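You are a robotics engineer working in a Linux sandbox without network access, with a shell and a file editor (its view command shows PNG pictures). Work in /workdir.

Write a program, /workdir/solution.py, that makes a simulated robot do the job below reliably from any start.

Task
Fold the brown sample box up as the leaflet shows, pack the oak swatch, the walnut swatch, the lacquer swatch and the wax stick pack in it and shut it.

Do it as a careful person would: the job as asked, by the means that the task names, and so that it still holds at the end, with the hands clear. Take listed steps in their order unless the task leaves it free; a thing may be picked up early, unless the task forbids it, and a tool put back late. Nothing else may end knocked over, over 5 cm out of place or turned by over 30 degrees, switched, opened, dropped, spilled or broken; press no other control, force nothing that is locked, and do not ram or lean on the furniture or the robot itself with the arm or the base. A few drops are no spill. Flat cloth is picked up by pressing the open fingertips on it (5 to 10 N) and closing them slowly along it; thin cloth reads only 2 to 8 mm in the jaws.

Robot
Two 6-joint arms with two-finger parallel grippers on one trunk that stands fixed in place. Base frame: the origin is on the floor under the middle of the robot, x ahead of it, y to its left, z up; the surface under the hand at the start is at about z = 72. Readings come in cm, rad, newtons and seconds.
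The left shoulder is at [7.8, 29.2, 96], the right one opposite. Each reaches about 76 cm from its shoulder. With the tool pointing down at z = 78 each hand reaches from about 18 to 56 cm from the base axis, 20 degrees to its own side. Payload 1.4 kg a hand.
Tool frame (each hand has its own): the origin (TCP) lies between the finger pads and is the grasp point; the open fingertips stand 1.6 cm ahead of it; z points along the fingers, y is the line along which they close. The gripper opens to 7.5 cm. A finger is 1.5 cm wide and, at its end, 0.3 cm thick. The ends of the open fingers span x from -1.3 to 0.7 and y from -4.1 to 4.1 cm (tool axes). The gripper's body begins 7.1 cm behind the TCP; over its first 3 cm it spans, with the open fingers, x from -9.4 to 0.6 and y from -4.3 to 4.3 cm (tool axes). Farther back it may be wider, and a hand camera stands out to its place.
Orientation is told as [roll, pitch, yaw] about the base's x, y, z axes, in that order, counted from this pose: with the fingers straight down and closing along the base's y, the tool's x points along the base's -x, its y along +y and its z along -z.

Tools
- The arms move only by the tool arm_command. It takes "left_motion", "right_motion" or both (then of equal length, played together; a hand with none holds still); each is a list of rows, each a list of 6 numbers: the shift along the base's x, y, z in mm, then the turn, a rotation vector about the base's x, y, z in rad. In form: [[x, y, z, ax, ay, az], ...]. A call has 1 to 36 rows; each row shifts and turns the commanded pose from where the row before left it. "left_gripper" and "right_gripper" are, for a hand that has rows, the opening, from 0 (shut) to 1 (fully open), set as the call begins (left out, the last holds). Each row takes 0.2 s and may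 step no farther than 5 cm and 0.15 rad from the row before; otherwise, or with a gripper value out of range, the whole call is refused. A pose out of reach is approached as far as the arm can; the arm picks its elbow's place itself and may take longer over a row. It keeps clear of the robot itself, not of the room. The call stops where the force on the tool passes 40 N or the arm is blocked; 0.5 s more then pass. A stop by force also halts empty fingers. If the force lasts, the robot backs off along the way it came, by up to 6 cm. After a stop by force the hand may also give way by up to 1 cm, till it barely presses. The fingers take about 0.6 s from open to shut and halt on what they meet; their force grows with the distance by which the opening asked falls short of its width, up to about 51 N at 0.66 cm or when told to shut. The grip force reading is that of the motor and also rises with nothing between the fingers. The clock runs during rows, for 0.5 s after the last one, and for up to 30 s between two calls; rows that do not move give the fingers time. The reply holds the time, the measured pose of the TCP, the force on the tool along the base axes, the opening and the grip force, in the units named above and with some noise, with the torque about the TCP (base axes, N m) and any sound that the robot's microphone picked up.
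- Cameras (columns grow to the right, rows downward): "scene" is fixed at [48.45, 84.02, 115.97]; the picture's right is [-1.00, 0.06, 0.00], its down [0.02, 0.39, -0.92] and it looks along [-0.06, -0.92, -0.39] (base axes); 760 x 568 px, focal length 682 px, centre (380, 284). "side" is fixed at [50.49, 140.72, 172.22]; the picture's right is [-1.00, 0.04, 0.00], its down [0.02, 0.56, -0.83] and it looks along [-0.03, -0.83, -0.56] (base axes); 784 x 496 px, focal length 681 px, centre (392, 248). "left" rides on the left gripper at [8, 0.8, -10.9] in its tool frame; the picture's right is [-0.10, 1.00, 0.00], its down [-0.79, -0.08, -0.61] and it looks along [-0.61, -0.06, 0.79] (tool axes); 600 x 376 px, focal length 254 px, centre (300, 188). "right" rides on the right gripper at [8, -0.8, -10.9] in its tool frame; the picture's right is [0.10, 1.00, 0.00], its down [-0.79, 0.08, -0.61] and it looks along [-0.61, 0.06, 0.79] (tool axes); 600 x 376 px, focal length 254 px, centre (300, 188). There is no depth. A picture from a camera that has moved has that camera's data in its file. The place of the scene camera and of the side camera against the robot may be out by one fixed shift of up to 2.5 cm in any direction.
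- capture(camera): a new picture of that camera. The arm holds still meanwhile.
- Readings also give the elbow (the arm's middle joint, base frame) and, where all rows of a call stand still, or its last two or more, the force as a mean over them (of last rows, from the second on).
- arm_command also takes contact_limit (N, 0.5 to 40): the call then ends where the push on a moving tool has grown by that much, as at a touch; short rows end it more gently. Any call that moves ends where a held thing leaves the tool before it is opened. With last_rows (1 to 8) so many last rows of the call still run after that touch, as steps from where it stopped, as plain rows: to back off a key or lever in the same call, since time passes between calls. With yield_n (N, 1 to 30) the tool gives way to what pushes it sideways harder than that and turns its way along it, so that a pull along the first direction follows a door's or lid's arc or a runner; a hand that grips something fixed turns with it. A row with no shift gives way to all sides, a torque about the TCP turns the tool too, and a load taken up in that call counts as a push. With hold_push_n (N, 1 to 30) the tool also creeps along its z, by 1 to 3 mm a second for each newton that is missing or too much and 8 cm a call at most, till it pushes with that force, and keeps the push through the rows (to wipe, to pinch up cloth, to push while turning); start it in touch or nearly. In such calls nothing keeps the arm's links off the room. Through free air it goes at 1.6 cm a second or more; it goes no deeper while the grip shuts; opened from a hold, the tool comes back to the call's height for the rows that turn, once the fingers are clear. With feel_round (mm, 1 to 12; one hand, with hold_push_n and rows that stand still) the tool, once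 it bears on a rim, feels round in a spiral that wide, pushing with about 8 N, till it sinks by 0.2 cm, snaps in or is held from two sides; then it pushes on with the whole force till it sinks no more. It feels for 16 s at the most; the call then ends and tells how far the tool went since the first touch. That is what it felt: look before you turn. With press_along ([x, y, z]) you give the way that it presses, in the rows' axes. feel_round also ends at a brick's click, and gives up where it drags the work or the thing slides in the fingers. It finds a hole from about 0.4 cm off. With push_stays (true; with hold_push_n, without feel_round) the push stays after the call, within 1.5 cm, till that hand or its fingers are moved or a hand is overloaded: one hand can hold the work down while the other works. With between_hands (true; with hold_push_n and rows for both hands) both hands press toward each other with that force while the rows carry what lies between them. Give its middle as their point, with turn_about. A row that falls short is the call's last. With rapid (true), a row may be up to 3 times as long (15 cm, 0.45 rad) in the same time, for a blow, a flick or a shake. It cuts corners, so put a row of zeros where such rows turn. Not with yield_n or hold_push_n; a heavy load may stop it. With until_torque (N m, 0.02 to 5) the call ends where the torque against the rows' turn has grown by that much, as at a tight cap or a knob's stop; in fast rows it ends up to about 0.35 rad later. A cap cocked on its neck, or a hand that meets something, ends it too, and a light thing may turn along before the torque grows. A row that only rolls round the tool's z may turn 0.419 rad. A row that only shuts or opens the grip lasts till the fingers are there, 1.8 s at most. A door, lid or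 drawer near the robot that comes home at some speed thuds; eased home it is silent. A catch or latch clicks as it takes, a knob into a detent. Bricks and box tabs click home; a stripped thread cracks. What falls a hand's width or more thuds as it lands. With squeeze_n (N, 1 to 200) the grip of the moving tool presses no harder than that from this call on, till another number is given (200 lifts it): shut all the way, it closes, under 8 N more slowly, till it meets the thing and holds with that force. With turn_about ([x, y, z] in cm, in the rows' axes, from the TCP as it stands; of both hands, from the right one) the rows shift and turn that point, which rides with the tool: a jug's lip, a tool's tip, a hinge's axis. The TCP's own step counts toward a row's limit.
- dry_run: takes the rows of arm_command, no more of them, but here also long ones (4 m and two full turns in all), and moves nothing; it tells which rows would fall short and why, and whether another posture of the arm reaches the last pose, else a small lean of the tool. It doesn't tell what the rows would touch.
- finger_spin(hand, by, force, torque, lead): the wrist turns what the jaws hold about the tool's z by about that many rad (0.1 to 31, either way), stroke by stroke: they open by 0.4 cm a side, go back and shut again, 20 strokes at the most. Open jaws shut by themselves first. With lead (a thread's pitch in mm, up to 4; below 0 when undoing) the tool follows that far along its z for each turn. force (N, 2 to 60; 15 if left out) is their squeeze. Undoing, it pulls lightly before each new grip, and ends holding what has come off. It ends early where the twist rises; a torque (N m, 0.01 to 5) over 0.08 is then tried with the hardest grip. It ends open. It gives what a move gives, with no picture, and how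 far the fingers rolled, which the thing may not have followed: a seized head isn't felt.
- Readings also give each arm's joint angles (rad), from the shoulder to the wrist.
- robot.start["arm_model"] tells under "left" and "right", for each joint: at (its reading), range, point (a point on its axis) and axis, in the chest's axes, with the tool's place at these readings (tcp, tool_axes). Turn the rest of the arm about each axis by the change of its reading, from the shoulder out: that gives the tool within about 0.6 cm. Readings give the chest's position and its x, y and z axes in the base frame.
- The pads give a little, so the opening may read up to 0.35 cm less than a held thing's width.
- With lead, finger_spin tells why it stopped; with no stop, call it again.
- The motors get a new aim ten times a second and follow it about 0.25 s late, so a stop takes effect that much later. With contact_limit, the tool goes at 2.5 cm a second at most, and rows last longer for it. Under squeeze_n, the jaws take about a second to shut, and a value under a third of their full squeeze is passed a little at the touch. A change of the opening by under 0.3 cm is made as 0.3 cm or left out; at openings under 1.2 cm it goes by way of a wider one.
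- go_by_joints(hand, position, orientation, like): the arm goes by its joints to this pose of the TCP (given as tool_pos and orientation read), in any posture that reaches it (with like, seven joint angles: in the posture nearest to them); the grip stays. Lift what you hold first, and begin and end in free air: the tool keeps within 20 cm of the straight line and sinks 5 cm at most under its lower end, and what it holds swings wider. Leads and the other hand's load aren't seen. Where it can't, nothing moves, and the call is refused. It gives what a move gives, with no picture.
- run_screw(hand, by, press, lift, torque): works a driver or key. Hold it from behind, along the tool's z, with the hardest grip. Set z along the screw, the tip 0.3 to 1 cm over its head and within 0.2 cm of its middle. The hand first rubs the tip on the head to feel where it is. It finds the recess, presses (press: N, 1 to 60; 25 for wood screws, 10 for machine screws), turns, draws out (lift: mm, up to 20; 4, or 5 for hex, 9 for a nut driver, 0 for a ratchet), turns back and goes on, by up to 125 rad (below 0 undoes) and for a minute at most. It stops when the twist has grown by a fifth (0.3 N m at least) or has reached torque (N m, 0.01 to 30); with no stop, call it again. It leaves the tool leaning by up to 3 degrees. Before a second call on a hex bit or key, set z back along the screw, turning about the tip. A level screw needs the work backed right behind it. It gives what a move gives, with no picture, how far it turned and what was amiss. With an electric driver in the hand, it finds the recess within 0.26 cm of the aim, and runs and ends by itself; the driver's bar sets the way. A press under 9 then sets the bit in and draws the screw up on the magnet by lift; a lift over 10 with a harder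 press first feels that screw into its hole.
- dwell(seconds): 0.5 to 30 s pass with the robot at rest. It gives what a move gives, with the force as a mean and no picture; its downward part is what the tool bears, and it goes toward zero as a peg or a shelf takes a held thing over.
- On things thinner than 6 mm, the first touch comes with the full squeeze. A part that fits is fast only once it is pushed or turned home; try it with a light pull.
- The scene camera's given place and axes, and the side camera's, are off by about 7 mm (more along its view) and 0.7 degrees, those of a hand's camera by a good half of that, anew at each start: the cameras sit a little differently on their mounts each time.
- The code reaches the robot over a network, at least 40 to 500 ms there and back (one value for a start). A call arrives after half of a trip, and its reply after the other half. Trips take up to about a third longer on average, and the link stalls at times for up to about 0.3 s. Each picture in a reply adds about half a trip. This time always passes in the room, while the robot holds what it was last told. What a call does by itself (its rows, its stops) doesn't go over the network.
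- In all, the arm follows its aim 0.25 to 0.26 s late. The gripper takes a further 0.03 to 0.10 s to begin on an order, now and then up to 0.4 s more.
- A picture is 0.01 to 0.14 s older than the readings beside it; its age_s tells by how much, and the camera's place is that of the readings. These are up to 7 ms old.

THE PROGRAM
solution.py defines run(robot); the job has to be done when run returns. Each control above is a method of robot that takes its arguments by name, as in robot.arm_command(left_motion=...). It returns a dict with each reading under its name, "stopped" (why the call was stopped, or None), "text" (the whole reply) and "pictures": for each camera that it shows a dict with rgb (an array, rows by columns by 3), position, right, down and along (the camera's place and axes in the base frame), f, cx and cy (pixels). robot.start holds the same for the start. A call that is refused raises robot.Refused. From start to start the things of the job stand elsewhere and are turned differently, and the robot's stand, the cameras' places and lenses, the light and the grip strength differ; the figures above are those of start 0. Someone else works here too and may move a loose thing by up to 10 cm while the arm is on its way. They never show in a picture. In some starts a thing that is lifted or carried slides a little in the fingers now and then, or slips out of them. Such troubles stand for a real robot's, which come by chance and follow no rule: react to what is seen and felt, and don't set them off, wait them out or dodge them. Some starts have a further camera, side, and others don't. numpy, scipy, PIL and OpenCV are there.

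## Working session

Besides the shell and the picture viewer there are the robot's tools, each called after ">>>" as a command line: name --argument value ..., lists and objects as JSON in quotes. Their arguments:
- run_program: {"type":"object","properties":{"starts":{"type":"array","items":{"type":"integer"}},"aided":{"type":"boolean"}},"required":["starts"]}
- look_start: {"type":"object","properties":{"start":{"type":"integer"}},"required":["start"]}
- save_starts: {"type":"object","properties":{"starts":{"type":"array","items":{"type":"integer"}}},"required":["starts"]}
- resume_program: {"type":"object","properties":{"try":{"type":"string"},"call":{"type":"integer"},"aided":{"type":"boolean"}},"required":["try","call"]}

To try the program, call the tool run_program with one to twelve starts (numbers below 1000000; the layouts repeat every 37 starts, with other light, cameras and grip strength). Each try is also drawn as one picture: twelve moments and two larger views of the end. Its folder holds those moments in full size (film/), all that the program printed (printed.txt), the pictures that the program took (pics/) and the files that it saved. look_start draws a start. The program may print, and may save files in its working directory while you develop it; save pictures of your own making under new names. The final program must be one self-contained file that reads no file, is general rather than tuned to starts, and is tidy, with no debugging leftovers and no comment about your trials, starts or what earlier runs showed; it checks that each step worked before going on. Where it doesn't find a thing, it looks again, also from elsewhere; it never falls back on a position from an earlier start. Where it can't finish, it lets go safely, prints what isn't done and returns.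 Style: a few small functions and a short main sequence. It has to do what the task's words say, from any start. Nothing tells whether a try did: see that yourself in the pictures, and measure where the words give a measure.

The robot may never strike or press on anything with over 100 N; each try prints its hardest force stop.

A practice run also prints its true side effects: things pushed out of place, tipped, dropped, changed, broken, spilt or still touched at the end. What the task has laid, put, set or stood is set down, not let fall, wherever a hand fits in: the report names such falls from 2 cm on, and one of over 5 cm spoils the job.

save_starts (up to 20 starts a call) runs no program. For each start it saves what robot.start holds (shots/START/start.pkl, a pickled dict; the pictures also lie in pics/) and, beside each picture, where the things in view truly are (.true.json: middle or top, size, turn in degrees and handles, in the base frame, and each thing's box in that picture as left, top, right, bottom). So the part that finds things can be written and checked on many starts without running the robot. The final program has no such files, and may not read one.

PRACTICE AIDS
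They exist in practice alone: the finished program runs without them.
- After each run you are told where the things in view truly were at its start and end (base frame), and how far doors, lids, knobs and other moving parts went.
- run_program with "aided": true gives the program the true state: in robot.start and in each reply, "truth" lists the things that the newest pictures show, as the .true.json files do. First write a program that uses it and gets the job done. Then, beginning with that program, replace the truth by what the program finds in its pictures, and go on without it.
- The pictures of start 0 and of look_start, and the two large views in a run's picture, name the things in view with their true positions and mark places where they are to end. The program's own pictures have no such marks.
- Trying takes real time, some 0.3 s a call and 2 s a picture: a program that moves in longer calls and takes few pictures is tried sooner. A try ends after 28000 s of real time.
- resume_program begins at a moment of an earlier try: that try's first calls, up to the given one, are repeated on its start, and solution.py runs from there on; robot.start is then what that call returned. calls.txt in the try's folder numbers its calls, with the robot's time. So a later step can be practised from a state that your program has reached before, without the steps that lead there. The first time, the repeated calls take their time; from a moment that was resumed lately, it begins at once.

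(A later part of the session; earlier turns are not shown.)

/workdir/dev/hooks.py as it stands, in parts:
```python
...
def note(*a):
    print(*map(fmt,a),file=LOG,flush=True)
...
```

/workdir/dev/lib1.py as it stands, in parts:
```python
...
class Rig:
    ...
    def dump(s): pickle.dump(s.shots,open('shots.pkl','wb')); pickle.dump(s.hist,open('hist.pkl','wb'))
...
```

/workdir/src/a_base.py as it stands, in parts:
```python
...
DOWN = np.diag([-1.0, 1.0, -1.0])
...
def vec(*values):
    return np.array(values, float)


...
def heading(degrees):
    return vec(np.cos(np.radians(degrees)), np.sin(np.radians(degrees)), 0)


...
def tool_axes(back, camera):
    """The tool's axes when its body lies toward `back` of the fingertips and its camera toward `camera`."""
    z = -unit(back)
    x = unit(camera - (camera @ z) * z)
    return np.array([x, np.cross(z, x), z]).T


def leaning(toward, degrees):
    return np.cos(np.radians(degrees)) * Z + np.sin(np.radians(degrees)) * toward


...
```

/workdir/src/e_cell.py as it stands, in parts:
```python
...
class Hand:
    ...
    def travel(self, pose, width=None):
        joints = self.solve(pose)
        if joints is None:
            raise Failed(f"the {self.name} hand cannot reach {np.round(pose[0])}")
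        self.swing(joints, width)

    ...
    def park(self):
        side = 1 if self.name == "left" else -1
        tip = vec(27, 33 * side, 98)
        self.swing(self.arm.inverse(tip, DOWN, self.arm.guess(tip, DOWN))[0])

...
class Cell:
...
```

```bash
cd /workdir; cat src/a_base.py src/b_model.py src/c_view.py
```

```text
import cv2
import numpy as np
from scipy.ndimage import map_coordinates
from scipy.spatial.transform import Rotation

HANDS = ("left", "right")
DOWN = np.diag([-1.0, 1.0, -1.0])
X, Y, Z = np.eye(3)
TIP = 1.6
CARD = 0.3


def vec(*values):
    return np.array(values, float)


def unit(v):
    return v / np.maximum(np.linalg.norm(v, axis=-1, keepdims=True), 1e-9)


def rot(v):
    angle = float(np.sqrt(v[0] ** 2 + v[1] ** 2 + v[2] ** 2))
    if angle < 1e-12:
        return np.eye(3)
    k = np.array([[0, -v[2], v[1]], [v[2], 0, -v[0]], [-v[1], v[0], 0]]) / angle
    return np.eye(3) + np.sin(angle) * k + (1 - np.cos(angle)) * k @ k


def rotvec(matrix):
    return Rotation.from_matrix(matrix).as_rotvec()


def turn_z(degrees):
    return rot([0, 0, np.radians(degrees)])


def heading(degrees):
    return vec(np.cos(np.radians(degrees)), np.sin(np.radians(degrees)), 0)


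def wrap(degrees, period=360):
    return (degrees + period / 2) % period - period / 2


def tool_axes(back, camera):
    """The tool's axes when its body lies toward `back` of the fingertips and its camera toward `camera`."""
    z = -unit(back)
    x = unit(camera - (camera @ z) * z)
    return np.array([x, np.cross(z, x), z]).T


def leaning(toward, degrees):
    return np.cos(np.radians(degrees)) * Z + np.sin(np.radians(degrees)) * toward


class Failed(Exception):
    """A step did not work."""


# ---- The box: panels in the flat blank's frame (cm; x to its right, y to the lid) ----

def mirrored(half):
    return half + [(-x, y) for x, y in half[::-1]]


def make_panels():
    """name: (parent, point on the hinge, outward direction, outline)."""
    panels = {
        "floor": (None, (0, 0), (0, 1), mirrored([(8.65, -7.66), (8.65, 7.66)])),
        "front": ("floor", (0, -7.66), (0, -1), mirrored([(8.75, -12.36), (8.75, -7.66)])),
        "top": ("front", (0, -12.36), (0, -1), mirrored([(8.35, -13.04), (8.35, -12.36)])),
        "inner": ("top", (0, -13.04), (0, -1), mirrored([
            (3.0, -17.55), (3.15, -17.85), (6.3, -17.85), (6.45, -17.55), (8.02, -17.55), (8.35, -13.04)])),
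        "back": ("floor", (0, 7.66), (0, 1), mirrored([(8.5, 7.66), (8.5, 12.38)])),
        "lid": ("back", (0, 12.38), (0, 1), mirrored([(8.15, 12.38), (8.15, 26.65)])),
        "tuck": ("lid", (0, 26.65), (0, 1), mirrored([(7.75, 26.65), (6.55, 30.6)]))}
    for tag, s in (("R", 1), ("L", -1)):
        for name, parent, point, out, outline in (
                ("side", "floor", (8.65, 0), (1, 0), [(8.65, -7.33), (13.35, -7.33), (13.35, 7.33), (8.65, 7.33)]),
                ("fear", "side" + tag, (11, -7.33), (0, -1),
                 [(8.95, -13.3), (12.05, -13.3), (13.17, -11.4), (13.17, -7.33), (8.95, -7.33)]),
                ("bear", "side" + tag, (11, 7.33), (0, 1),
                 [(8.95, 7.33), (13.17, 7.33), (13.17, 10.85), (12.05, 12.75), (8.95, 12.75)]),
                ("wing", "lid", (8.15, 19.5), (1, 0),
                 [(8.15, 13.0), (9.15, 13.3), (10.1, 14.05), (11.1, 15.35), (12.08, 17.05), (12.08, 24.5), (8.15, 25.95)])):
            panels[name + tag] = (parent, (s * point[0], point[1]), (s * out[0], out[1]),
                                  [(s * x, y) for x, y in outline][::s])
    return {name: (parent, vec(*point, CARD / 2), vec(*out, 0), np.array(outline, float))
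            for name, (parent, point, out, outline) in panels.items()}


PANELS = make_panels()
NAMES = list(PANELS)
HINGES = NAMES[1:]
SLOTS = [np.array([(s * 2.9, -7.28), (s * 2.9, -6.76), (s * 6.6, -6.76), (s * 6.6, -7.28)][::s]) for s in (1, -1)]


def panel_frames(angles):
    """Each panel's turn and shift in the box frame, for hinge angles in degrees."""
    frames = {"floor": (np.eye(3), np.zeros(3))}
    for name in HINGES:
        parent, point, out, _ = PANELS[name]
        turn, shift = frames[parent]
        fold = rot(vec(out[1], -out[0], 0) * np.radians(angles[name]))
        frames[name] = (turn @ fold, shift + turn @ (point - fold @ point))
    return frames


def inside(outline, points):
    x, y = points[..., 0, None], points[..., 1, None]
    a, b = outline, np.roll(outline, -1, 0)
    rise = np.where(a[:, 1] == b[:, 1], 1e-9, b[:, 1] - a[:, 1])
    crossed = ((a[:, 1] > y) != (b[:, 1] > y)) & (x < a[:, 0] + (y - a[:, 1]) * (b[:, 0] - a[:, 0]) / rise)
    return crossed.sum(-1) % 2 == 1


def make_rim():
    """Points along all panel edges: panel, place, outward normal, and whether the edge is a cut."""
    rim = []
    loops = [(i, PANELS[name][3]) for i, name in enumerate(NAMES)] + [(0, slot) for slot in SLOTS]
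    for index, outline in loops:
        for a, b in zip(outline, np.roll(outline, -1, 0)):
            length = np.linalg.norm(b - a)
            if length < 0.9:
                continue
            normal = vec(b[1] - a[1], a[0] - b[0]) / length
            for t in np.linspace(0.35 / length, 1 - 0.35 / length, int(length * 2)):
                point = a + t * (b - a)
                joined = any(inside(p[3], point + 0.05 * normal) for i, p in enumerate(PANELS.values()) if i != index)
                rim.append((index, *point, CARD / 2, *normal, 0, not joined))
    rim = np.array(rim)
    return rim[:, 0].astype(int), rim[:, 1:4], rim[:, 4:7], rim[:, 7] > 0


RIM_PANEL, RIM_POINT, RIM_NORMAL, RIM_CUT = make_rim()


def card_depths(frames, eye, points):
    """For each panel, where the rays from the eye through the points meet it (1 is at the point)."""
    depths = np.full((len(NAMES), len(points)), np.inf)
    for i, name in enumerate(NAMES):
        turn, shift = frames[name]
        start, ray = (eye - shift) @ turn, (points - eye) @ turn
        face = CARD if start[2] > CARD / 2 else 0.0
        t = (face - start[2]) / np.where(ray[:, 2] == 0, 1e-9, ray[:, 2])
        spot = start + t[:, None] * ray
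        hit = (t > 0) & inside(PANELS[name][3], spot)
        if i == 0:
            hit &= ~(inside(SLOTS[0], spot) | inside(SLOTS[1], spot))
        depths[i, hit] = t[hit]
    return depths


def visible_edges(angles, eye):
    """Places where, seen from the eye, brown card borders on a dark cut edge or on the background.

    Returns the panels, the points, the edges' directions, and directions that lead off the brown.
    """
    frames = panel_frames(angles)
    turns = np.array([frames[name][0] for name in NAMES])[RIM_PANEL]
    shifts = np.array([frames[name][1] for name in NAMES])[RIM_PANEL]
    middle = np.einsum("nij,nj->ni", turns, RIM_POINT) + shifts
    out = np.einsum("nij,nj->ni", turns, RIM_NORMAL)
    along = np.cross(turns[:, :, 2], out)
    view = unit(eye - middle)
    facing = (view * turns[:, :, 2]).sum(1)
    face = turns[:, :, 2] * np.sign(facing)[:, None]
    across = unit(np.cross(along, view))
    across *= np.sign((across * out).sum(1))[:, None]
    near, far = middle + face * CARD / 2, middle - face * CARD / 2
    reach = np.linalg.norm(eye - middle, axis=1)
    cut_shows = RIM_CUT & (CARD * (view * out).sum(1) / reach > 0.004)
    near = np.where(RIM_CUT[:, None], near, middle + across * CARD / 2)
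    outer = np.where(cut_shows[:, None], far, near)
    own = RIM_PANEL[None] == np.arange(len(NAMES))[:, None]
    depths = np.where(own, np.inf, card_depths(frames, eye, near - across * 0.1)).min(0)
    shown = depths > 1 - 0.25 / reach
    behind = np.where(own & (RIM_PANEL > 0), np.inf, card_depths(frames, eye, outer + across * 0.1)).min(0)
    first = shown & (np.abs(facing) > 0.1) & (cut_shows | np.isinf(behind))
    second = shown & cut_shows & np.isfinite(behind) & (behind > 1)
    return (np.r_[RIM_PANEL[first], RIM_PANEL[second]], np.r_[near[first], far[second]],
            np.r_[along[first], along[second]], np.r_[across[first], -across[second]])


def carried_by(hinge):
    """Which panels turn with a hinge."""
    moved = {hinge}
    for name in HINGES:
        if PANELS[name][0] in moved:
            moved.add(name)
    return np.array([name in moved for name in NAMES])


CARRIED = {hinge: carried_by(hinge) for hinge in HINGES}


# ---- Pictures ----

class View:
    """One picture with its camera; eye and axes are in whatever frame the caller sets."""

    def __init__(self, picture):
        self.rgb = np.asarray(picture["rgb"])
        self.eye = vec(*picture["position"])
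        u, _, v = np.linalg.svd(np.array([picture["right"], picture["down"], picture["along"]]).T)
        self.axes = u @ v
        self.f, self.centre = picture["f"], vec(picture["cx"], picture["cy"])
        colour = self.rgb.astype(np.float32)
        self.brown = cv2.GaussianBlur(colour[..., 0] - colour[..., 2], (0, 0), 0.6)
        self.level = max(float(np.percentile(self.brown, 97)), 25.0)
        bright = colour.max(2)
        dark = (bright < 0.42 * np.percentile(bright, 90)) & (self.brown < 0.22 * self.level)
        thick = cv2.morphologyEx(dark.astype(np.uint8), cv2.MORPH_OPEN, np.ones((9, 9)))
        self.masked = cv2.dilate(thick, np.ones((9, 9)))

    def pixels(self, points):
        local = (points - self.eye) @ self.axes
        return local[..., :2] / np.maximum(local[..., 2:], 0.5) * self.f + self.centre

    def rays(self, pixels):
        flat = (np.asarray(pixels, float) - self.centre) / self.f
        return np.concatenate([flat, np.ones_like(flat[..., :1])], -1) @ self.axes.T

    def on_plane(self, pixels, z):
        rays = self.rays(pixels)
        return self.eye + rays * ((z - self.eye[2]) / rays[..., 2])[..., None]

    def shift(self, step, about):
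        turn = rot(step[3:])
        self.eye, self.axes = about + turn @ (self.eye - about) + step[:3], turn @ self.axes


def sample(image, pixels, order=1, outside=0.0):
    return map_coordinates(image, [pixels[..., 1] - 0.5, pixels[..., 0] - 0.5], order=order, cval=outside)


def edge_profiles(view, angles, radius):
    """How strongly brown ends at each offset across each edge that the model predicts."""
    panel, points, along, across = visible_edges(angles, view.eye)
    at = view.pixels(points)
    tangent = unit(view.pixels(points + 0.05 * along) - at)
    normal = np.c_[tangent[:, 1], -tangent[:, 0]]
    normal *= np.sign(((view.pixels(points + 0.05 * across) - at) * normal).sum(1))[:, None]
    keep = (sample(view.masked, at, 0, 1) == 0) & ((points - view.eye) @ view.axes[:, 2] > 2)
    panel, points, at, normal, tangent = panel[keep], points[keep], at[keep], normal[keep], tangent[keep]
    offsets = np.arange(-radius - 1, radius + 1.01, 0.5)
    line = at[:, None] + offsets[None, :, None] * normal[:, None]
    values = sum(sample(view.brown, line + k * tangent[:, None]) for k in (-1.5, 0, 1.5)) / 3
    drop = (values[:, :-4] - values[:, 4:]) / view.level
    drop *= sample(view.masked, line[:, 2:-2], 0, 1) == 0
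    return panel, points, at, normal, offsets[2:-2], np.clip(drop, 0, None)


def match_edges(view, angles, radius):
    panel, points, at, normal, offsets, drop = edge_profiles(view, angles, radius)
    score = np.minimum(drop, 0.3 + 0.3 * drop) * (1 - 0.5 * (offsets / (radius + 0.5)) ** 2)
    best = score.argmax(1)
    near = np.abs(offsets[None] - offsets[best][:, None]) <= 1.0
    weights = near * drop ** 2 + 1e-9 * near
    return panel, points, at, normal, (weights * offsets).sum(1) / weights.sum(1), drop[np.arange(len(best)), best] > 0.1


def fit_view(view, angles, about, spread, free, radii, unsure=()):
    """Move the view (about a point) and the free hinges until the model's edges lie on the picture's.

    spread: how far the view may be off (three in cm, three in degrees); free: the same for hinges.
    The panels that hang on the unsure hinges are left out.
    """
    prior = 1 / np.r_[spread[:3], np.radians(spread[3:]), np.radians(list(free.values()))] ** 2
    total = np.zeros(len(prior))
    for radius in radii:
        panel, points, at, normal, offset, found = match_edges(view, angles, radius)
        for name in unsure:
            found &= ~CARRIED[name][panel]
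        if found.sum() < 8:
            break
        frames = panel_frames(angles)
        motions = [np.broadcast_to(-axis, points.shape) for axis in np.eye(3)]
        motions += [-np.cross(axis, points - about - total[:3]) for axis in np.eye(3)]
        for name in free:
            turn, shift = frames[name]
            _, point, out, _ = PANELS[name]
            motions.append(np.cross(turn @ vec(out[1], -out[0], 0), points - turn @ point - shift) * CARRIED[name][panel, None])
        jacobian = np.stack([((view.pixels(points + 1e-4 * m) - at) * normal).sum(1) * 1e4 for m in motions], 1)
        step, noise = np.zeros(len(prior)), max(radius / 4, 0.8)
        for scale in (3, 2, 1.5, 1, 1, 1):
            weight = found / (1 + ((offset - jacobian @ step) / (scale * noise)) ** 2) / (2 * noise) ** 2
            step = np.linalg.solve(jacobian.T @ (jacobian * weight[:, None]) + np.diag(prior),
                                   jacobian.T @ (weight * offset) - prior * total)
        view.shift(step[:6], about + total[:3])
        for name, change in zip(free, step[6:]):
            angles[name] += np.degrees(change)
        total += step
    panel, _, _, _, offset, found = match_edges(view, angles, 4)
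    good = found & (np.abs(offset) < 1.6)
    return {name: (int(good[panel == i].sum()), int((panel == i).sum())) for i, name in enumerate(NAMES)}


def scan_hinge(view, angles, hinges, spread):
    """Set hinges that bend together to the angle, near the expected one, that the picture bears out best."""
    def support(change):
        trial = {**angles, **{name: angles[name] + change for name in hinges}}
        panel, _, _, _, _, drop = edge_profiles(view, trial, 3)
        seen = np.minimum(drop[CARRIED[hinges[0]][panel]].max(1, initial=0), 0.3) / 0.3
        return (seen - 0.4).sum() - (change / spread) ** 2

    change = max(np.linspace(-2 * spread, 2 * spread, 25), key=support)
    for name in hinges:
        angles[name] += change


def finger_tips(pictures):
    """Pixels of the two open fingertips, from pictures with different backgrounds."""
    bright = np.max([np.asarray(p["rgb"]).max(2) for p in pictures], 0).astype(np.float32)
    tips = []
    for column, lean in ((230, -1), (370, 1)):
        patch = cv2.resize(bright[130:220, column - 45:column + 45], None, fx=4, fy=4, interpolation=cv2.INTER_LINEAR)
        seed = (330, 180 + lean * 60)
        finger = np.median(patch[seed[0] - 10:seed[0] + 10, seed[1] - 10:seed[1] + 10])
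        dark = (patch < 0.55 * finger + 0.45 * np.percentile(patch[:200], 50)).astype(np.uint8)
        _, labels = cv2.connectedComponents(cv2.morphologyEx(dark, cv2.MORPH_OPEN, cv2.getStructuringElement(cv2.MORPH_ELLIPSE, (15, 15))))
        rows, columns = np.nonzero(labels == labels[seed])
        top = rows.min()
        tips.append((column - 45 + (columns[rows < top + 10].mean() + 0.5) / 4, 130 + top / 4))
    return np.array(tips)


def camera_mount(pictures, tool):
    """The hand camera's place and axes in the tool frame, set so that it sees the fingertips where they are."""
    view = View(pictures[0])
    view.eye, view.axes = (view.eye - tool[0]) @ tool[1], tool[1].T @ view.axes
    rays = unit(view.rays(finger_tips(pictures)))
    across = [np.eye(3) - np.outer(ray, ray) for ray in rays]
    tips = [vec(0.5, -3.97, TIP), vec(0.5, 3.97, TIP)]
    eye = np.linalg.solve(sum(across), sum(a @ tip for a, tip in zip(across, tips)))
    return (eye if np.linalg.norm(eye - view.eye) < 1.8 else view.eye), view.axes
```

```bash
cd /workdir; cat src/d_kin.py src/e_cell.py src/f_fold.py
```

```text
# ---- Arm kinematics ----

JOINTS = [0, 1, 3, 4, 5, 6]
STIFFNESS = vec(80, 80, 80, 10, 10, 10)


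class Kinematics:
    def __init__(self, start, hand):
        model, chest = start["arm_model"][hand], vec(*start["chest position"])
        self.zero = np.array(model["at"])[JOINTS]
        self.limits = np.array(model["range"])[JOINTS]
        self.points = np.array(model["point"])[JOINTS] + chest
        self.axes = unit(np.array(model["axis"])[JOINTS])
        self.tool = np.array(model["tool_axes"]).T
        self.tip = vec(*model["tcp"]) + chest + TIP * self.tool[:, 2]

    def forward(self, joints):
        """The fingertip's place, the tool's axes, the Jacobian there, and points on the joints."""
        turn, shift, points, axes = np.eye(3), np.zeros(3), [], []
        for point, axis, change in zip(self.points, self.axes, joints - self.zero):
            points.append(turn @ point + shift)
            axes.append(turn @ axis)
            own = rot(axis * change)
            turn, shift = turn @ own, shift + turn @ (point - own @ point)
        tip, points, axes = turn @ self.tip + shift, np.array(points), np.array(axes)
        return tip, turn @ self.tool, np.r_[np.cross(axes, tip - points).T, axes.T], points

    def guess(self, tip, axes):
        """Joint angles from which to search for a pose."""
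        out = unit((tip - 15 * axes[:, 2] - self.points[0]) * vec(1, 1, 0))
        plain = tool_axes(-axes[:, 2], np.cross(np.cross(Z, out), axes[:, 2]))
        roll = np.arctan2(axes[:, 0] @ plain[:, 1], axes[:, 0] @ plain[:, 0])
        sense = self.axes[0, 2]
        return vec(sense * np.arctan2(out[1], out[0]), 0.6, 1.2, 0.8, 1.57, sense * np.clip(roll, -2, 2))

    def inverse(self, tip, axes, joints):
        """Joint angles for a pose, and by how much (cm) they miss it."""
        for _ in range(30):
            at, turned, jacobian, _ = self.forward(joints)
            miss = np.r_[tip - at, 20 * rotvec(axes @ turned.T)]
            if np.linalg.norm(miss) < 0.02:
                break
            jacobian[3:] *= 20
            step = np.linalg.solve(jacobian.T @ jacobian + 2 * np.eye(6), jacobian.T @ miss)
            joints = np.clip(joints + step / max(1, np.abs(step).max() / 0.4), *self.limits.T)
        return joints, float(np.linalg.norm(miss))

    def pushing(self, tip, axes, joints, force, lever=(0, 0, 0)):
        """The pose to command so that the soft joints push with this force (N) from the given pose."""
        joints, _ = self.inverse(tip, axes, joints)
        at, turned, jacobian, _ = self.forward(joints)
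        torque = (jacobian[:3].T @ force + jacobian[3:].T @ np.cross(lever, force)) / 100
        pushed, bent, _, _ = self.forward(joints + torque / STIFFNESS)
        return tip + pushed - at, bent @ turned.T @ axes


# ---- The robot; poses are (fingertip, tool axes) in the box frame, whose z is 0 on the table ----

class Hand:
    def __init__(self, cell, name):
        self.cell, self.name = cell, name
        self.arm = Kinematics(cell.reply, name)
        self.offset, self.twist = np.zeros(3), np.eye(3)
        self.command = self.read()
        tip, axes = self.command
        self.mount = camera_mount([cell.reply["pictures"][name]], (tip - TIP * axes[:, 2], axes))

    def reading(self, key):
        return np.array(self.cell.reply[f"{self.name}_{key}"])

    @property
    def width(self):
        return float(self.reading("gripper_width"))

    @property
    def joints(self):
        return self.reading("joint angles")[JOINTS]

    @property
    def force(self):
        return self.reading("contact_force") @ self.cell.turn

    def read(self):
        axes = Rotation.from_euler("xyz", self.reading("orientation")).as_matrix() @ DOWN
        return self.reading("tool_pos") + TIP * axes[:, 2], axes

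    def to_box(self, pose):
        return (pose[0] + self.offset - self.cell.origin) @ self.cell.turn, self.cell.turn.T @ self.twist @ pose[1]

    def to_base(self, pose):
        return self.cell.turn @ pose[0] + self.cell.origin - self.offset, self.twist.T @ self.cell.turn @ pose[1]

    @property
    def pose(self):
        return self.to_box(self.read())

    @property
    def aim(self):
        return self.to_box(self.command)

    def finger(self, toward):
        """Where the inner edge of the fingertip on that side is."""
        tip, axes = self.pose
        return tip + axes[:, 1] * np.sign(axes[:, 1] @ toward) * self.width / 2

    def solve(self, pose, joints=None):
        """Joint angles for a pose, or None if it is out of reach."""
        tip, axes = self.to_base(pose)
        joints, miss = self.arm.inverse(tip, axes, self.arm.guess(tip, axes) if joints is None else joints)
        return joints if miss < 0.15 else None

    def reaches(self, path):
        joints = None
        for pose in path:
            joints = self.solve(pose, joints)
            if joints is None:
                return False
        return True

    def pushing(self, pose, force, lever=(0, 0, 0)):
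        turn = self.cell.turn
        return self.to_box(self.arm.pushing(*self.to_base(pose), self.joints, turn @ force, turn @ vec(*lever)))

    def rows(self, path, step, turn):
        rows, (tip, axes) = [], self.command
        for pose in path:
            new_tip, new_axes = self.to_base(pose)
            shift = new_tip - tip - TIP * (new_axes[:, 2] - axes[:, 2])
            spin = rotvec(new_axes @ axes.T)
            count = int(max(1, np.ceil(np.linalg.norm(shift) / step), np.ceil(np.linalg.norm(spin) / turn)))
            rows += [np.r_[10 * shift, spin] / count] * count
            tip, axes = new_tip, new_axes
        return rows

    def follow(self, rows):
        tip, axes = self.command
        for row in rows:
            turned = rot(row[3:]) @ axes
            tip, axes = tip + row[:3] / 10 + TIP * (turned[:, 2] - axes[:, 2]), turned
        self.command = tip, axes

    def move(self, path, width=None, **options):
        self.cell.move({self: path}, {} if width is None else {self: width}, **options)

    def swing(self, joints, width=None):
        """Go through free air to these joint angles."""
        start, _ = self.arm.inverse(*self.command, self.joints)
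        count = int(np.abs(joints - start).max() / 0.11) + 1
        path = [self.to_box(self.arm.forward(start + (joints - start) * (k + 1) / count)[:2]) for k in range(count)]
        self.move(path, width, step=4.5, turn=0.145)
        tip, axes = self.read()
        if np.linalg.norm(tip - self.command[0]) > 2 or np.linalg.norm(rotvec(axes @ self.command[1].T)) > 0.1:
            note("resync", self.name, tip - self.command[0])  # dev
            self.command = tip, axes

    def travel(self, pose, width=None):
        joints = self.solve(pose)
        if joints is None:
            raise Failed(f"the {self.name} hand cannot reach {np.round(pose[0])}")
        self.swing(joints, width)

    def back_off(self, distance, width=None):
        """Draw the fingers back along themselves, without any push."""
        tip, axes = self.pose
        self.move([(tip, axes), (tip - distance * axes[:, 2], axes)], width)

    def park(self):
        side = 1 if self.name == "left" else -1
        tip = vec(27, 33 * side, 98)
        self.swing(self.arm.inverse(tip, DOWN, self.arm.guess(tip, DOWN))[0])

    def view(self):
        """A picture of the hand's camera, placed in the box frame."""
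        view = View(self.cell.robot.capture(camera=self.name)["pictures"][self.name])
        tip, axes = self.pose
        view.eye, view.axes = tip + axes @ (self.mount[0] - TIP * Z), axes @ self.mount[1]
        return view

    def look(self, slid=0.0, **unsure):
        """Measure where the hand is against the box, and the hinges named (each with how unsure it is, in degrees).

        slid tells how far (cm) the box may have slid. Returns the share of each panel's edges that was found.
        """
        cell, view, (tip, axes) = self.cell, self.view(), self.pose
        before = dict(cell.angles), view.eye, view.axes  # dev
        spread = vec(0.5 + slid, 0.5 + slid, 0.5, 2, 2, 3 + 2 * slid)
        fit_view(view, cell.angles, tip, spread, {}, (24, 16, 10, 6), [name for name in unsure if unsure[name] > 5])
        for name in unsure:
            if unsure[name] > 5:
                scan_hinge(view, cell.angles, [name], unsure[name])
        counts = fit_view(view, cell.angles, tip, spread / 2, dict.fromkeys(unsure, 6), (8, 6, 4, 3))
        seen_axes = view.axes @ self.mount[1].T
        seen = view.eye - seen_axes @ (self.mount[0] - TIP * Z)
        share = slid ** 2 / (slid ** 2 + 0.3 ** 2)
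        anchor = cell.origin + cell.turn @ tip
        cell.turn = cell.turn @ rot(-share * rotvec(seen_axes @ axes.T)[2] * Z)
        cell.origin = anchor - cell.turn @ (tip + share * (seen - tip) * vec(1, 1, 0))
        read_tip, read_axes = self.read()
        self.offset, self.twist = cell.origin + cell.turn @ seen - read_tip, cell.turn @ seen_axes @ read_axes.T
        looked(self, view, before, slid, unsure, counts)  # dev
        return {name: good / max(total, 4) for name, (good, total) in counts.items()}


class Cell:
    def __init__(self, robot):
        self.robot, self.reply = robot, robot.start
        self.origin, self.turn = vec(0, 0, 72), np.eye(3)
        self.angles = dict.fromkeys(HINGES, 0.0)
        self.left, self.right = Hand(self, "left"), Hand(self, "right")

    def move(self, paths, widths, step=2.5, turn=0.12, settle=0, **options):
        """Move the hands through their poses; the widths are in cm."""
        rows = {hand: hand.rows(path, step, turn) for hand, path in paths.items()}
        count = max(max(map(len, rows.values())) + settle, 1)
        options.update({hand.name + "_gripper": min(max(width / 7.5, 0), 1) for hand, width in widths.items()})
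        for start in range(0, count, 36):
            part = {hand: (own + [np.zeros(6)] * count)[start:min(start + 36, count)] for hand, own in rows.items()}
            motions = {hand.name + "_motion": [row.tolist() for row in own] for hand, own in part.items()}
            self.reply = self.robot.arm_command(**motions, **options)
            for hand, own in part.items():
                hand.follow(own)
            if self.reply["stopped"] or "out of reach" in self.reply["text"]:
                for hand in part:
                    if self.reply["stopped"] or hand.name + " hand out of reach" in self.reply["text"]:
                        hand.command = hand.read()
                raise Failed(self.reply["stopped"] or "a pose was out of reach")


# ---- Folding ----

def box_yaw(cell):
    return np.degrees(np.arctan2(cell.turn[1, 0], cell.turn[0, 0]))


def box_follows(cell, before, after):
    """Take it that the box went along with a hand that moved between these poses."""
    turned = rot(rotvec(after[1] @ before[1].T)[2] * Z)
    cell.origin = cell.origin + cell.turn @ ((after[0] - turned @ before[0]) * vec(1, 1, 0))
    cell.turn = cell.turn @ turned


def steer_box(cell, origin, yaw, camera):
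    """Slide the box to a place on the table, holding it by its right side."""
    hand, name = cell.right, "sideR"
    turn, shift = wrap(yaw - box_yaw(cell)), (vec(*origin, 72) - cell.origin) @ cell.turn
    back = leaning(X, 90 - cell.angles[name])
    tip, axes = vec(8.65, 0, 0.15) + 2.2 * back, tool_axes(back, camera)
    hand.travel((tip + 6 * back, axes), 4)
    hand.look(slid=0.3)
    hand.move([(tip, axes)], step=1.5)
    hand.move([(tip, axes)], 0, squeeze_n=200, settle=3)
    start = hand.pose
    count = int(max(np.linalg.norm(shift) / 2, abs(turn) / 5)) + 1
    turns = [turn_z(turn * (k + 1) / count) for k in range(count)]
    hand.move([(part @ tip + shift * (k + 1) / count, part @ axes) for k, part in enumerate(turns)], settle=1)
    end = hand.pose
    hand.move([hand.aim], 4, settle=1)
    box_follows(cell, start, end)
    hand.back_off(6)
    hand.look(slid=1.0, sideR=4)


class Compass:
    """One fingertip stays pressed on the card at a pivot while the other finger works on a flap."""

    def __init__(self, hand, pivot, out, camera):
        self.hand, self.pivot, self.out, self.camera = hand, pivot, out, camera

    def pose(self, lean, width, press=0.0, lift=0.0):
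        axes = tool_axes(leaning(-self.out, lean), self.camera)
        lever = -(width / 2 + 0.15) * axes[:, 1] * np.sign(axes[:, 1] @ self.out)
        pose = self.pivot + lift * Z - lever, axes
        return self.hand.pushing(pose, -press * Z, lever) if press else pose

    def set_down(self, lean, press):
        self.hand.move([self.pose(lean, 7.5, 0, 1.2)])
        miss = self.pose(lean, 7.5, 0, 1.2)[0] - self.hand.pose[0]
        self.hand.move([(self.pose(lean, 7.5, 0, -0.4)[0] + miss, self.hand.aim[1])], step=0.8)
        self.hand.move([self.pose(lean, 7.5, press)], step=1.2, settle=1)

    def settle_pivot(self):
        tip = self.hand.finger(-self.out) - 0.15 * self.out
        self.pivot = vec(tip[0], tip[1], CARD)


def raise_flap(hand, name, camera, goal, along=0.0, press=25):
    """One round of folding a flap that hangs on a flat panel."""
    cell = hand.cell
    _, hinge, out, outline = PANELS[name]
    length = ((outline - hinge[:2]) @ out[:2]).max()
    angle = cell.angles[name]
    inset = min(5.0, 6.9 - length * max(np.cos(np.radians(angle)), 0))
    compass = Compass(hand, hinge * vec(1, 1, 0) + CARD * Z - inset * out + along * Y, out, camera)
    hand.travel(compass.pose(-3.5, 7.5, 0, 6), 7.5)
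    hand.look(slid=0.3, **{name: 4})
    compass.set_down(-3.5, press)
    where(hand, "down %.1f %s" % (inset, fmt(hand.finger(-out))), name)  # dev
    squeeze = 16 if angle < 10 else 10
    hand.move([compass.pose(-3.5, 7, press)], 0, squeeze_n=squeeze, settle=6)
    compass.settle_pivot()
    where(hand, "shut %s" % fmt(compass.pivot), name)  # dev
    for lean in (3, 12, 20, 27, 33):
        hand.move([compass.pose(lean, hand.width, press)], turn=0.04, settle=1)
        where(hand, "lean %d %s" % (lean, fmt(hand.finger(-out))), name)  # dev
        if hand.width < 3.5:
            break
    if angle > 25:
        inset = (hinge - compass.pivot) @ out
        tilt, most = np.radians(lean), np.radians(goal)
        end = (0.15 + inset * np.sin(most) + 0.15 * np.cos(most)) / np.sin(most - tilt)
        for width in np.linspace(hand.width, end, 5)[1:]:
            hand.move([compass.pose(lean, width, press)], width, squeeze_n=20, settle=2)
            where(hand, "close %.1f %s" % (width, fmt(hand.finger(-out))), name)  # dev
    hand.move([compass.pose(lean, 7.5, press / 2)], 7.5, settle=2)
    hand.move([compass.pose(lean / 2, 7.5, 0, 0.5), compass.pose(0, 7.5, 0, 6)])
    cell.angles[name] = 17 if angle < 10 else 35 if angle < 25 else 75
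    hand.look(slid=0.5, **{name: 15})
```

```bash
cd /workdir; cat dev/hooks.py dev/x1.py dev/mk2 dev/dbg.py dev/common.py dev/top.py dev/mont.py dev/last
```

```text
import pickle, os, time
LOG = open('log.txt', 'w')
TRUTH = {}
SHORT = {'right side':'sideR','left side':'sideL','right front ear':'fearR','left front ear':'fearL','right back ear':'bearR','left back ear':'bearL',
         'front wall':'front','wall top':'top','inner wall':'inner','back wall':'back','lid':'lid','lid flap':'tuck','right lid wing':'wingR','left lid wing':'wingL'}
def fmt(x):
    if isinstance(x,(np.ndarray,float)): return str(np.round(x,2).tolist()).replace(' ','')
    return x
def note(*a):
    print(*map(fmt,a),file=LOG,flush=True)
class Spy:
    """wraps the robot: counts calls, keeps truth, logs odd text"""
    def __init__(s,robot): s.r=robot; s.start=robot.start; s.Refused=robot.Refused; s.n=0; s.take(robot.start); s.hist=[]
    def take(s,r):
        for l in r['text'].split('\n'):
            if l.strip() and not l.startswith(('t:','left_','right_','chest','taken','left joints','right joints','stopped in','stops so')): note('TXT',s.n,l[:260])
        for t in r.get('truth',[]):
            n=t['name'].replace('brown sample box ',''); TRUTH[SHORT.get(n,n.replace('brown sample ',''))]=dict(t,call=s.n)
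        return r
    def __getattr__(s,name):
        f=getattr(s.r,name)
        def call(**kw):
            r=f(**kw); s.n+=1; s.take(r)
            if r.get('stopped'): note('STOP',s.n,r['stopped'])
            s.hist.append((s.n,name,kw,{k:v for k,v in r.items() if k not in('pictures','truth')}))
            return r
        return call
def true_angles(fresh=None):
    return {k:t['now'] for k,t in TRUTH.items() if k in HINGES and (fresh is None or t['call']>=fresh)}
def angs(d): return ' '.join('%s=%.0f'%(k,v) for k,v in d.items() if abs(v)>1.5)
def box_error(cell):
    b=TRUTH.get('box')
    if not b: return ''
    t=TRUTH.get('inside')
    c=vec(*b['centre'])
    return 'boxerr %s %.1f%s'%(fmt(((c-cell.origin)@cell.turn)[:2].round(1)),wrap(b['yaw']-np.degrees(np.arctan2(cell.turn[1,0],cell.turn[0,0]))),' tilt %s'%b['tilt'] if b.get('tilt') else '')
LOOKS=[]
def looked(hand,view,before,slid,unsure,counts):
    c=hand.cell; ta=true_angles()
    note('look',c.robot.n,hand.name[0],np.sum(list(counts.values()),0),'off',hand.offset.round(1),np.degrees(rotvec(hand.twist)).round(1),box_error(c),*['%s %.0f/%s'%(k,c.angles[k],'%.0f'%ta[k] if k in ta else '?') for k in unsure])
    LOOKS.append(dict(n=c.robot.n,hand=hand.name,rgb=view.rgb,f=view.f,centre=view.centre,eye=view.eye,axes=view.axes,before=before,tip=hand.pose[0],slid=slid,unsure=unsure,angles=dict(c.angles),truth=ta))
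def where(hand,tag='',*names):
    c=hand.cell; ta=true_angles(c.robot.n)
    note(' ',tag,c.robot.n,hand.name[0],'tip',hand.pose[0].round(1),'w',hand.width,'g',round(float(hand.reading('grasp_force'))),'F',hand.force.round().astype(int),angs({k:v for k,v in ta.items() if not names or k in names}),box_error(c))
def truebox(cell):
    b=TRUTH['box']; cell.origin=vec(*b['centre'][:2],72); cell.turn=turn_z(b['yaw'])
def checkpoint(cell,tag,**extra):
    r=cell.robot; cell.robot=None; rep=cell.reply; cell.reply=None
    state=dict(cell={k:v for k,v in vars(cell).items() if k not in HANDS},hands={h:{k:(vars(v) if k=='arm' else v) for k,v in vars(getattr(cell,h)).items() if k!='cell'} for h in HANDS},
               reply={k:v for k,v in rep.items() if k!='pictures'},truth=dict(TRUTH),n=r.n,extra=extra)
    pickle.dump(state,open('cp_%s.pkl'%tag,'wb')); cell.robot=r; cell.reply=rep
    note('CHECKPOINT',tag,'call',r.n)
def restore(robot,blob):
    import base64,zlib
    st=pickle.loads(zlib.decompress(base64.b64decode(blob))); cell=Cell.__new__(Cell); vars(cell).update(st['cell']); TRUTH.update(st['truth'])
    cell.robot=robot; cell.reply=st['reply']; robot.n=st['n']
    for h in HANDS:
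        hand=Hand.__new__(Hand); vars(hand).update(st['hands'][h]); arm=Kinematics.__new__(Kinematics); vars(arm).update(hand.arm); hand.arm=arm; hand.cell=cell; setattr(cell,h,hand)
    cell.extra=st['extra']
    return cell
def run(robot):
    import traceback
    robot=Spy(robot)
    try: job(robot)
    except Exception: note(traceback.format_exc()[-900:])
    note('END',angs(true_angles()))
    pickle.dump(LOOKS,open('looks.pkl','wb')); pickle.dump(robot.hist,open('hist.pkl','wb'))
def job(robot):
    cell=Cell(robot); truebox(cell)
    cell.left.park()
    for name in ('sideR','sideL'):
        for k in range(5):
            if cell.angles[name]>86: break
            note('--- round',name,k)
            raise_flap(cell.right,name,Y,148,2)
        if name=='sideR':
            if cell.angles[name]<60: return
            steer_box(cell,(34,-12),-145,Y)
    checkpoint(cell,'sides')
#!/usr/bin/env python3
# mk2 experiment.py [checkpoint.pkl]
import sys,glob,base64,zlib,py_compile
s=''.join(open(f).read() for f in sorted(glob.glob('/workdir/src/[a-y]_*.py')))+open('/workdir/dev/hooks.py').read()+open(sys.argv[1]).read()
s+='\nBLOB=%r\n'%(base64.b64encode(zlib.compress(open(sys.argv[2],'rb').read())).decode() if len(sys.argv)>2 else None)
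open('/workdir/solution.py','w').write(s); py_compile.compile('/workdir/solution.py',doraise=True)
import sys; sys.path.insert(0,'/workdir/dev')
from common import *
import glob
for f in sorted(glob.glob('/workdir/src/[a-y]_*.py')): exec(compile(open(f).read(),f,'exec'))
def draw(v,angles,sc=1):
    im=cv2.resize(v.rgb,None,fx=sc,fy=sc,interpolation=cv2.INTER_CUBIC)
    panel,points,at,normal,off,found=match_edges(v,angles,4)
    for a,o,f in zip(at,off,found): cv2.circle(im,(int(a[0]*sc),int(a[1]*sc)),1,(0,255,0) if f and abs(o)<1.6 else (255,0,0),-1)
    return im
def grid(ims,cols,fn='/tmp/m.png'):
    h=max(i.shape[0] for i in ims);w=max(i.shape[1] for i in ims)
    W=np.zeros((h*((len(ims)+cols-1)//cols),w*cols,3),'u1')
    for k,i in enumerate(ims): W[h*(k//cols):h*(k//cols)+i.shape[0],w*(k%cols):w*(k%cols)+i.shape[1]]=i
    Image.fromarray(W).save(fn)
def readpose(r,h): return vec(*r[h+'_tool_pos']),Rotation.from_euler('xyz',r[h+'_orientation']).as_matrix()@DOWN
np.set_printoptions(precision=2,suppress=True,linewidth=200)
import json,pickle,glob,numpy as np,cv2
from PIL import Image
def load(i):
    s=pickle.load(open(f'/workdir/shots/{i}/start.pkl','rb'))
    T={}
    for c in ['scene','side','left','right']:
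        try:
            for t in json.load(open(f'/workdir/shots/{i}/pics/000_{c}.true.json'))['things']: T[t['name']]=t
        except FileNotFoundError: pass
    return s,T
def proj(c,P):
    d=np.asarray(P,float)-np.array(c['position'])
    z=d@np.array(c['along'])
    return np.stack([c['cx']+c['f']*(d@np.array(c['right']))/z,c['cy']+c['f']*(d@np.array(c['down']))/z],-1),z
def boxframe(T):
    b=T['brown sample box']; a=np.radians(b['yaw'])
    return np.array(b['centre'][:2]),a
def rect(c,o,a,xr,yr,res,z=72.3):
    xs=np.arange(xr[0],xr[1],1/res); ys=np.arange(yr[1],yr[0],-1/res)
    X,Y=np.meshgrid(xs,ys)
    P=np.stack([o[0]+X*np.cos(a)-Y*np.sin(a),o[1]+X*np.sin(a)+Y*np.cos(a),0*X+z],-1)
    uv,zz=proj(c,P)
    uv[zz<1]=-10
    return cv2.remap(np.asarray(c['rgb']),uv[...,0].astype('f4')-.5,uv[...,1].astype('f4')-.5,cv2.INTER_CUBIC)
import sys; sys.path.insert(0,'/workdir/dev')
from common import *
ims=[]
for i in map(int,sys.argv[1:]):
    s,T=load(i)
    # x up, y left
    res=4
    im=rect(s['pictures']['side'],(0,0),-np.pi/2,(-50,70),(0,110),res,72.0).copy()
    def px(x,y): return (int((-y+50)*res),int((110-x)*res))
    for sy in (30,-30):
        cv2.circle(im,px(6,sy),4,(255,0,0),-1); cv2.circle(im,px(6,sy),55*res,(255,0,0),1)
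    for x in range(0,110,10):
        for y in range(-70,50,10): cv2.circle(im,px(x,y),1,(0,0,255) if y else (0,160,0),-1)
    cv2.putText(im,str(i),(5,20),0,.7,(255,255,0),2)
    ims.append(im)
rows=[np.hstack(ims[k:k+4]) for k in range(0,len(ims),4)]
Image.fromarray(np.vstack(rows)).save('/tmp/m.png')
import sys,glob
from PIL import Image
# mont.py cols scale files[:crop]...
cols=int(sys.argv[1]); sc=float(sys.argv[2]); ims=[]
for a in sys.argv[3:]:
    f,_,c=a.partition(':')
    for ff in sorted(glob.glob(f)):
        im=Image.open(ff).convert('RGB')
        if c: im=im.crop(tuple(map(int,c.split(','))))
        ims.append(im.resize((int(im.width*sc),int(im.height*sc)),Image.LANCZOS))
w=max(i.width for i in ims);h=max(i.height for i in ims)
W=Image.new('RGB',(w*cols,h*((len(ims)+cols-1)//cols)))
for k,i in enumerate(ims): W.paste(i,(w*(k%cols),h*(k//cols)))
W.save('/tmp/m.png'); print(W.size,len(ims))
#!/bin/bash
ls -d /workdir/runs/* | tail -1
```

View /workdir/start0/pics/000_scene.png

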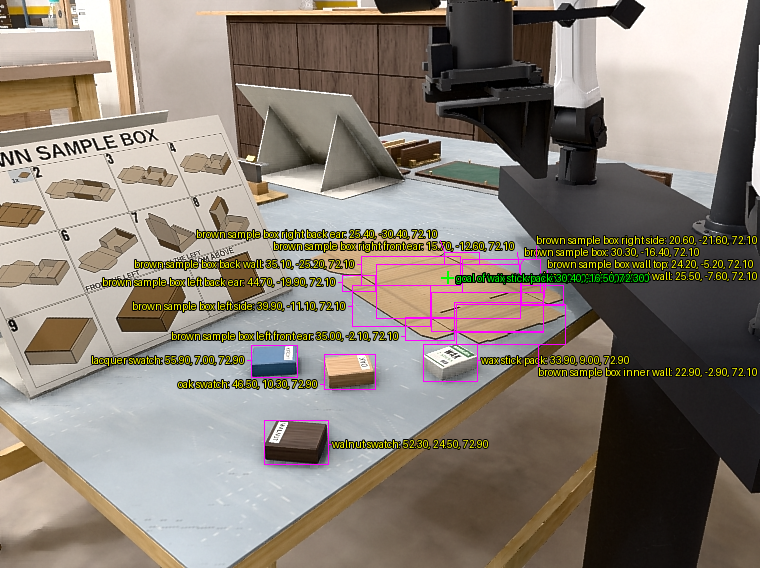

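View /workdir/start0/pics/000_side.png

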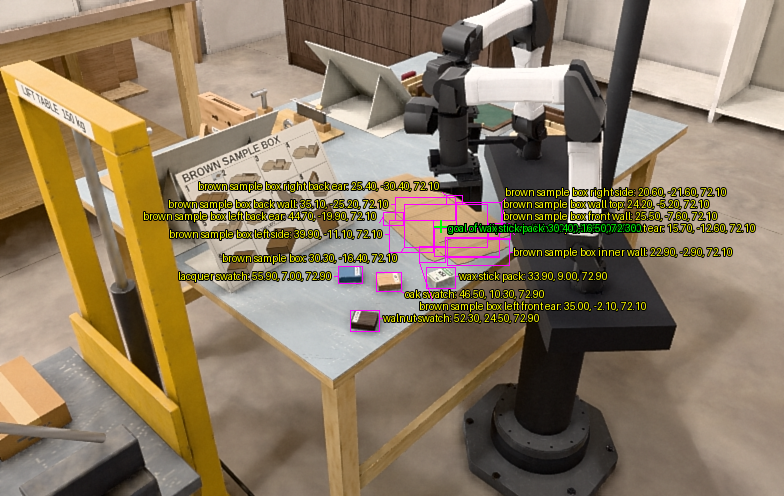

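```bash
cd /workdir; ls runs; ls runs/020_start17; cat runs/020_start17/log.txt; cat dev/e11.py dev/e8.py
```

```text
003_start0
004_start0
005_start18
006_start34
007_start34
008_start34
009_start34
010_start34
011_start34
012_start34
013_start34
014_start34
015_start34
016_start34
017_start34
018_start34
019_start17
020_start17
calls.txt
film
film.png
hist.pkl
log.txt
looks.pkl
pics
printed.txt
solution.py
--- round sideR 0
look 3 r [161,172] off [-0.2,-0.3,-0.2] [1.6,1.9,-1.6] boxerr [0.3,0.3] -1.6 sideR 1/0
TXT 6 right hand out of reach, approached as far as the arm can: row 7 (row 7: the arm would meet the robot's body; short by 0.9 cm and 0.035 rad)
Traceback (most recent call last):
  File "solution.py", line 721, in run
    try: job(robot)
         ~~~^^^^^^^
  File "solution.py", line 732, in job
    raise_flap(cell.right,name,Y,148,2)
    ~~~~~~~~~~^^^^^^^^^^^^^^^^^^^^^^^^^
  File "solution.py", line 634, in raise_flap
    compass.set_down(-3.5, press)
    ~~~~~~~~~~~~~~~~^^^^^^^^^^^^^
  File "solution.py", line 617, in set_down
    self.hand.move([self.pose(lean, 7.5, press)], step=1.2, settle=1)
    ~~~~~~~~~~~~~~^^^^^^^^^^^^^^^^^^^^^^^^^^^^^^^^^^^^^^^^^^^^^^^^^^^
  File "solution.py", line 481, in move
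    self.cell.move({self: path}, {} if width is None else {self: width}, **options)
    ~~~~~~~~~~~~~~^^^^^^^^^^^^^^^^^^^^^^^^^^^^^^^^^^^^^^^^^^^^^^^^^^^^^^^^^^^^^^^^^
  File "solution.py", line 564, in move
    raise Failed(self.reply["stopped"] or "a pose was out of reach")
<run_path>.Failed: a pose was out of reach

END 
def run(robot):
    g=Rig(robot); h='right'
    RL=tool(87,20,-93)
    g.move(left=[((-8,-25,20),RL)],right=[((10,0,10),tool(0,0,-90))],left_gripper=0)
    c=Compass(g,'right',(8.65,0),0,'right side',-90); P=27
    c.p=c.H-2.5*c.o
    c.go([c.pose(-3,7.5,0,8),c.pose(-3,7.5,0,2)],7.5); g.look('right')
    c.go([c.pose(-3,7.5,0,.6),c.pose(-3,7.5,P)],step=.4,settle=2)
    c.go([c.pose(-3,7,P)],0,squeeze_n=17,settle=8); c.p=c.tips()[0]
    for lam in (8,20,26,32,36):
        c.go([c.pose(lam,c.w,P)],turn=.03,settle=1)
    c.show('top')
    c.go([c.pose(36,7.5,3)],7.5,settle=2); c.show('open')
    def face(th,rho,e=0,phi=None):
        a=np.radians(th); return V(8.65+rho*np.cos(a)+e*np.sin(a),0,.15+rho*np.sin(a)-e*np.cos(a)),tool(180,90-(phi or th),-90)
    def outer(x,z,w,phi=48):
        R=tool(180,90-phi,-90); return V(8.65+x,0,z)-w/2*R[:,1]*np.sign(R[0,1]),R
    def relook(th):
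        g.rebox(); g.ang['sideR']=th; g.look('right',{'sideR':15})
    c.go([(V(11,0,5),tool(180,10,-90)),outer(6.5,3,3)],3); relook(17)
    c.go([outer(5.5,.3,3),outer(3.3,.3,3)],step=.7,settle=1); c.show('around')
    c.go([outer(3.2,.3,2.5),outer(3,.5,1.5),outer(2.7,1.2,.6),face(48,2.8)],0,squeeze_n=200,settle=3); c.show('grip'); g.snap('right')
    for th in (60,75,90):
        c.go([face(th,2.9)],turn=.07,settle=2); c.show('fold %d'%th); log(g.r['right_wrist_torque'])
    c.go([face(70,2.9),face(52,2.9)],turn=.07); c.go([face(52,2.9),face(52,7)],4); th=c.show('  let go'); relook(th)
    c.go([face(th,1.2)],step=1,settle=1); c.go([face(th,1.2)],0,settle=4); c.show('grip')
    for t in (75,90,105,115,124):
        c.go([face(t,1.2)],turn=.07,settle=2); c.show('fold %d'%t); log(g.r['right_wrist_torque'])
    g.snap('right','scene')
    g.take(robot.dwell(seconds=20)); c.show('held'); log(g.r['right_wrist_torque'])
    c.go([face(100,1.2),face(76,1.2)],turn=.07); c.go([face(76,1.2),face(76,7)],4); th=c.show('  let go')
    g.take(robot.dwell(seconds=20)); th=c.show('20s')
    R=tool(0,0,180)
    def edge(t,F,gam,r=4.7):
        return g.pushed(h,face(t,r)[0],R,(-F*np.sin(np.radians(gam)),0,-F*np.cos(np.radians(gam))))
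    c.go([edge(th,0,0,7)],0); relook(th)
    c.go([edge(th,0,0,5),edge(th,5,15)],step=.5,settle=2); g.where(h,'edge')
    for t,F,gam in ((th+5,8,25),(90,12,25),(100,14,25),(110,15,20),(120,16,15),(130,17,10),(140,18,5),(150,19,0)):
        c.go([edge(t,F,gam)],step=.4,settle=2); g.where(h,'edge %d'%t); g.state()
    g.snap('right','scene')
    c.go([edge(130,8,10),edge(110,3,10),edge(95,0,0),edge(90,0,0,9)],step=.7); g.state('rest')
    g.rebox()
    c.go([((0,0,3),R),g.pushed(h,(0,0,.3),R,(0,0,-15))],step=1,settle=2); g.where(h)
    for x in (2,4,6,8,10):
        c.go([g.pushed(h,(x,0,.3),R,(0,0,-15))],step=.4,settle=0); g.where(h); g.state()
    c.go([((6,0,9),R)])
    g.dump()
def pinch(g,h,hinge,out,L,name,d,sq,P,xdir,angles,start_w=7.5):
    """hinge: point on the crease; out: heading of the flap; d: inner tip this far inside the crease"""
    o=heading(out); H=V(*hinge,0)
    def pose(p,lam,w,P,z=.3):
        R=tool(out+180,lam,xdir); u=R[:,1]*np.sign(R[:,1]@o); off=(w/2+.15)*u
        return g.pushed(h,V(p[0],p[1],z)+off,R,(0,0,-P),-off)
    def tips():
        t,R=g.tip(h); u=R[:,1]*np.sign(R[:,1]@o); w=g.r[h+'_gripper_width']
        return t-(w/2+.15)*u,t+w/2*u
    def show(tag):
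        a,b=tips(); th=g.truth['box '+name]['now']; bx=g.truth['box']
        log(tag,'in',V((a-H)@o,a[2]),'out',V((b-H)@o,b[2]),'cardz',float(L*np.sin(np.radians(th))),'w',g.r[h+'_gripper_width'],g.r[h+'_grasp_force'],g.force(h).round(0),th,(g.B.T@(bx['centre']-g.o))[:2])
        return th
    p=H+(L+.55-7.65)*o
    g.move(**{h:[pose(p,3,7.5,0,8),pose(p,3,7.5,0,2)],h+'_gripper':1}); g.look(h)
    g.move(**{h:[pose(p,3,7.5,0,.6),pose(p,3,7.5,P)]},step=.4,settle=2); show('down')
    g.move(**{h:[pose(p,3,7,P)],h+'_gripper':0},squeeze_n=sq,settle=8); show('shut')
    p=tips()[0]; top=0
    for lam in angles:
        g.move(**{h:[pose(p,-lam,g.r[h+'_gripper_width'],P)]},turn=.03,settle=1); th=show(lam)
        if th<top-3: break
        top=max(top,th)
    if th>12: g.snap(h,'scene')
    g.move(**{h:[pose(p,-lam,7,4)],h+'_gripper':1},settle=3); show('open')
    t,R=g.tip(h)
    g.move(**{h:[(t+V(0,0,8),R),(t+V(0,0,8),tool(0,0,xdir))]}); g.state('after')
    return th
def run(robot):
    g=Rig(robot)
    RL=tool(87,20,-93)
    g.move(left=[((-8,-25,20),RL)],right=[((10,0,10),tool(0,0,-90))],left_gripper=0)
    for sq,P in ((22,28),(35,30)):
        log('--- side',sq,P); g.rebox()
        if pinch(g,'right',(8.65,0),0,4.7,'right side',2,sq,P,-90,(0,2,4,6,8,10,13,16,20,25,30,35))>20: break
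    g.take(robot.dwell(seconds=20)); g.state('20s'); g.snap('scene'); g.state()
    g.dump()
```

```bash
cd /workdir; cat > dev/x2.py <<'EOF'
def job(robot):
    import re
    cell=Cell(robot); cell.origin=vec(0,0,72)
    L,R=cell.left,cell.right
    L.park()
    R.travel((vec(40,-20,10),DOWN))
    out=[]
    def probe(h,tip,axes,d,dist,tag):
        rows=h.rows([(tip,axes)],100,3)+[np.r_[d*dist*10/30,0,0,0]]*30
        r=robot.r.dry_run(**{h.name+'_motion':[x.tolist() for x in rows]})
        if len(out)<2: note({k:(v if k!='text' else v[:700]) for k,v in r.items() if k not in('pictures','truth')})
        out.append((tag,h.name,tip,axes,d,dist,r['text'],L.command,R.command))
    for y in (-5,-20,-35):
        for z in (-4,0,5):
            for cam in (90,135,180,225,270):
                probe(R,vec(40,y,z),tool_axes(Z,heading(cam)),-X,30,'body')
    for cam in (90,135,180,225,270):
        for ld in (0,90,180,270):
            probe(R,vec(38,-20,2),tool_axes(leaning(heading(ld),25),heading(cam)),-X,30,'bodylean')
    for lean,cam in ((30,120),(30,210),(30,30)):
        R.travel((vec(36,-35,12),DOWN))
        L.travel((vec(33,-2,6),tool_axes(leaning(heading(120),lean),heading(cam))),0)
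        for a in (-150,-105,-60,-15):
            for c in (120,165,210,255,300):
                for ln in (0,25):
                    ax=tool_axes(leaning(heading(-150),ln),heading(c))
                    probe(R,vec(33,-2,6)+heading(a)*(24 if a!=-150 else 8)+(heading(-60)*22 if a==-150 else 0),ax,-heading(a) if a!=-150 else heading(120),30,'arm')
    pickle.dump((out,robot.start['arm_model']),open('probe.pkl','wb'))
EOF
dev/mk2 dev/x2.py
```

```text
(no output)
```

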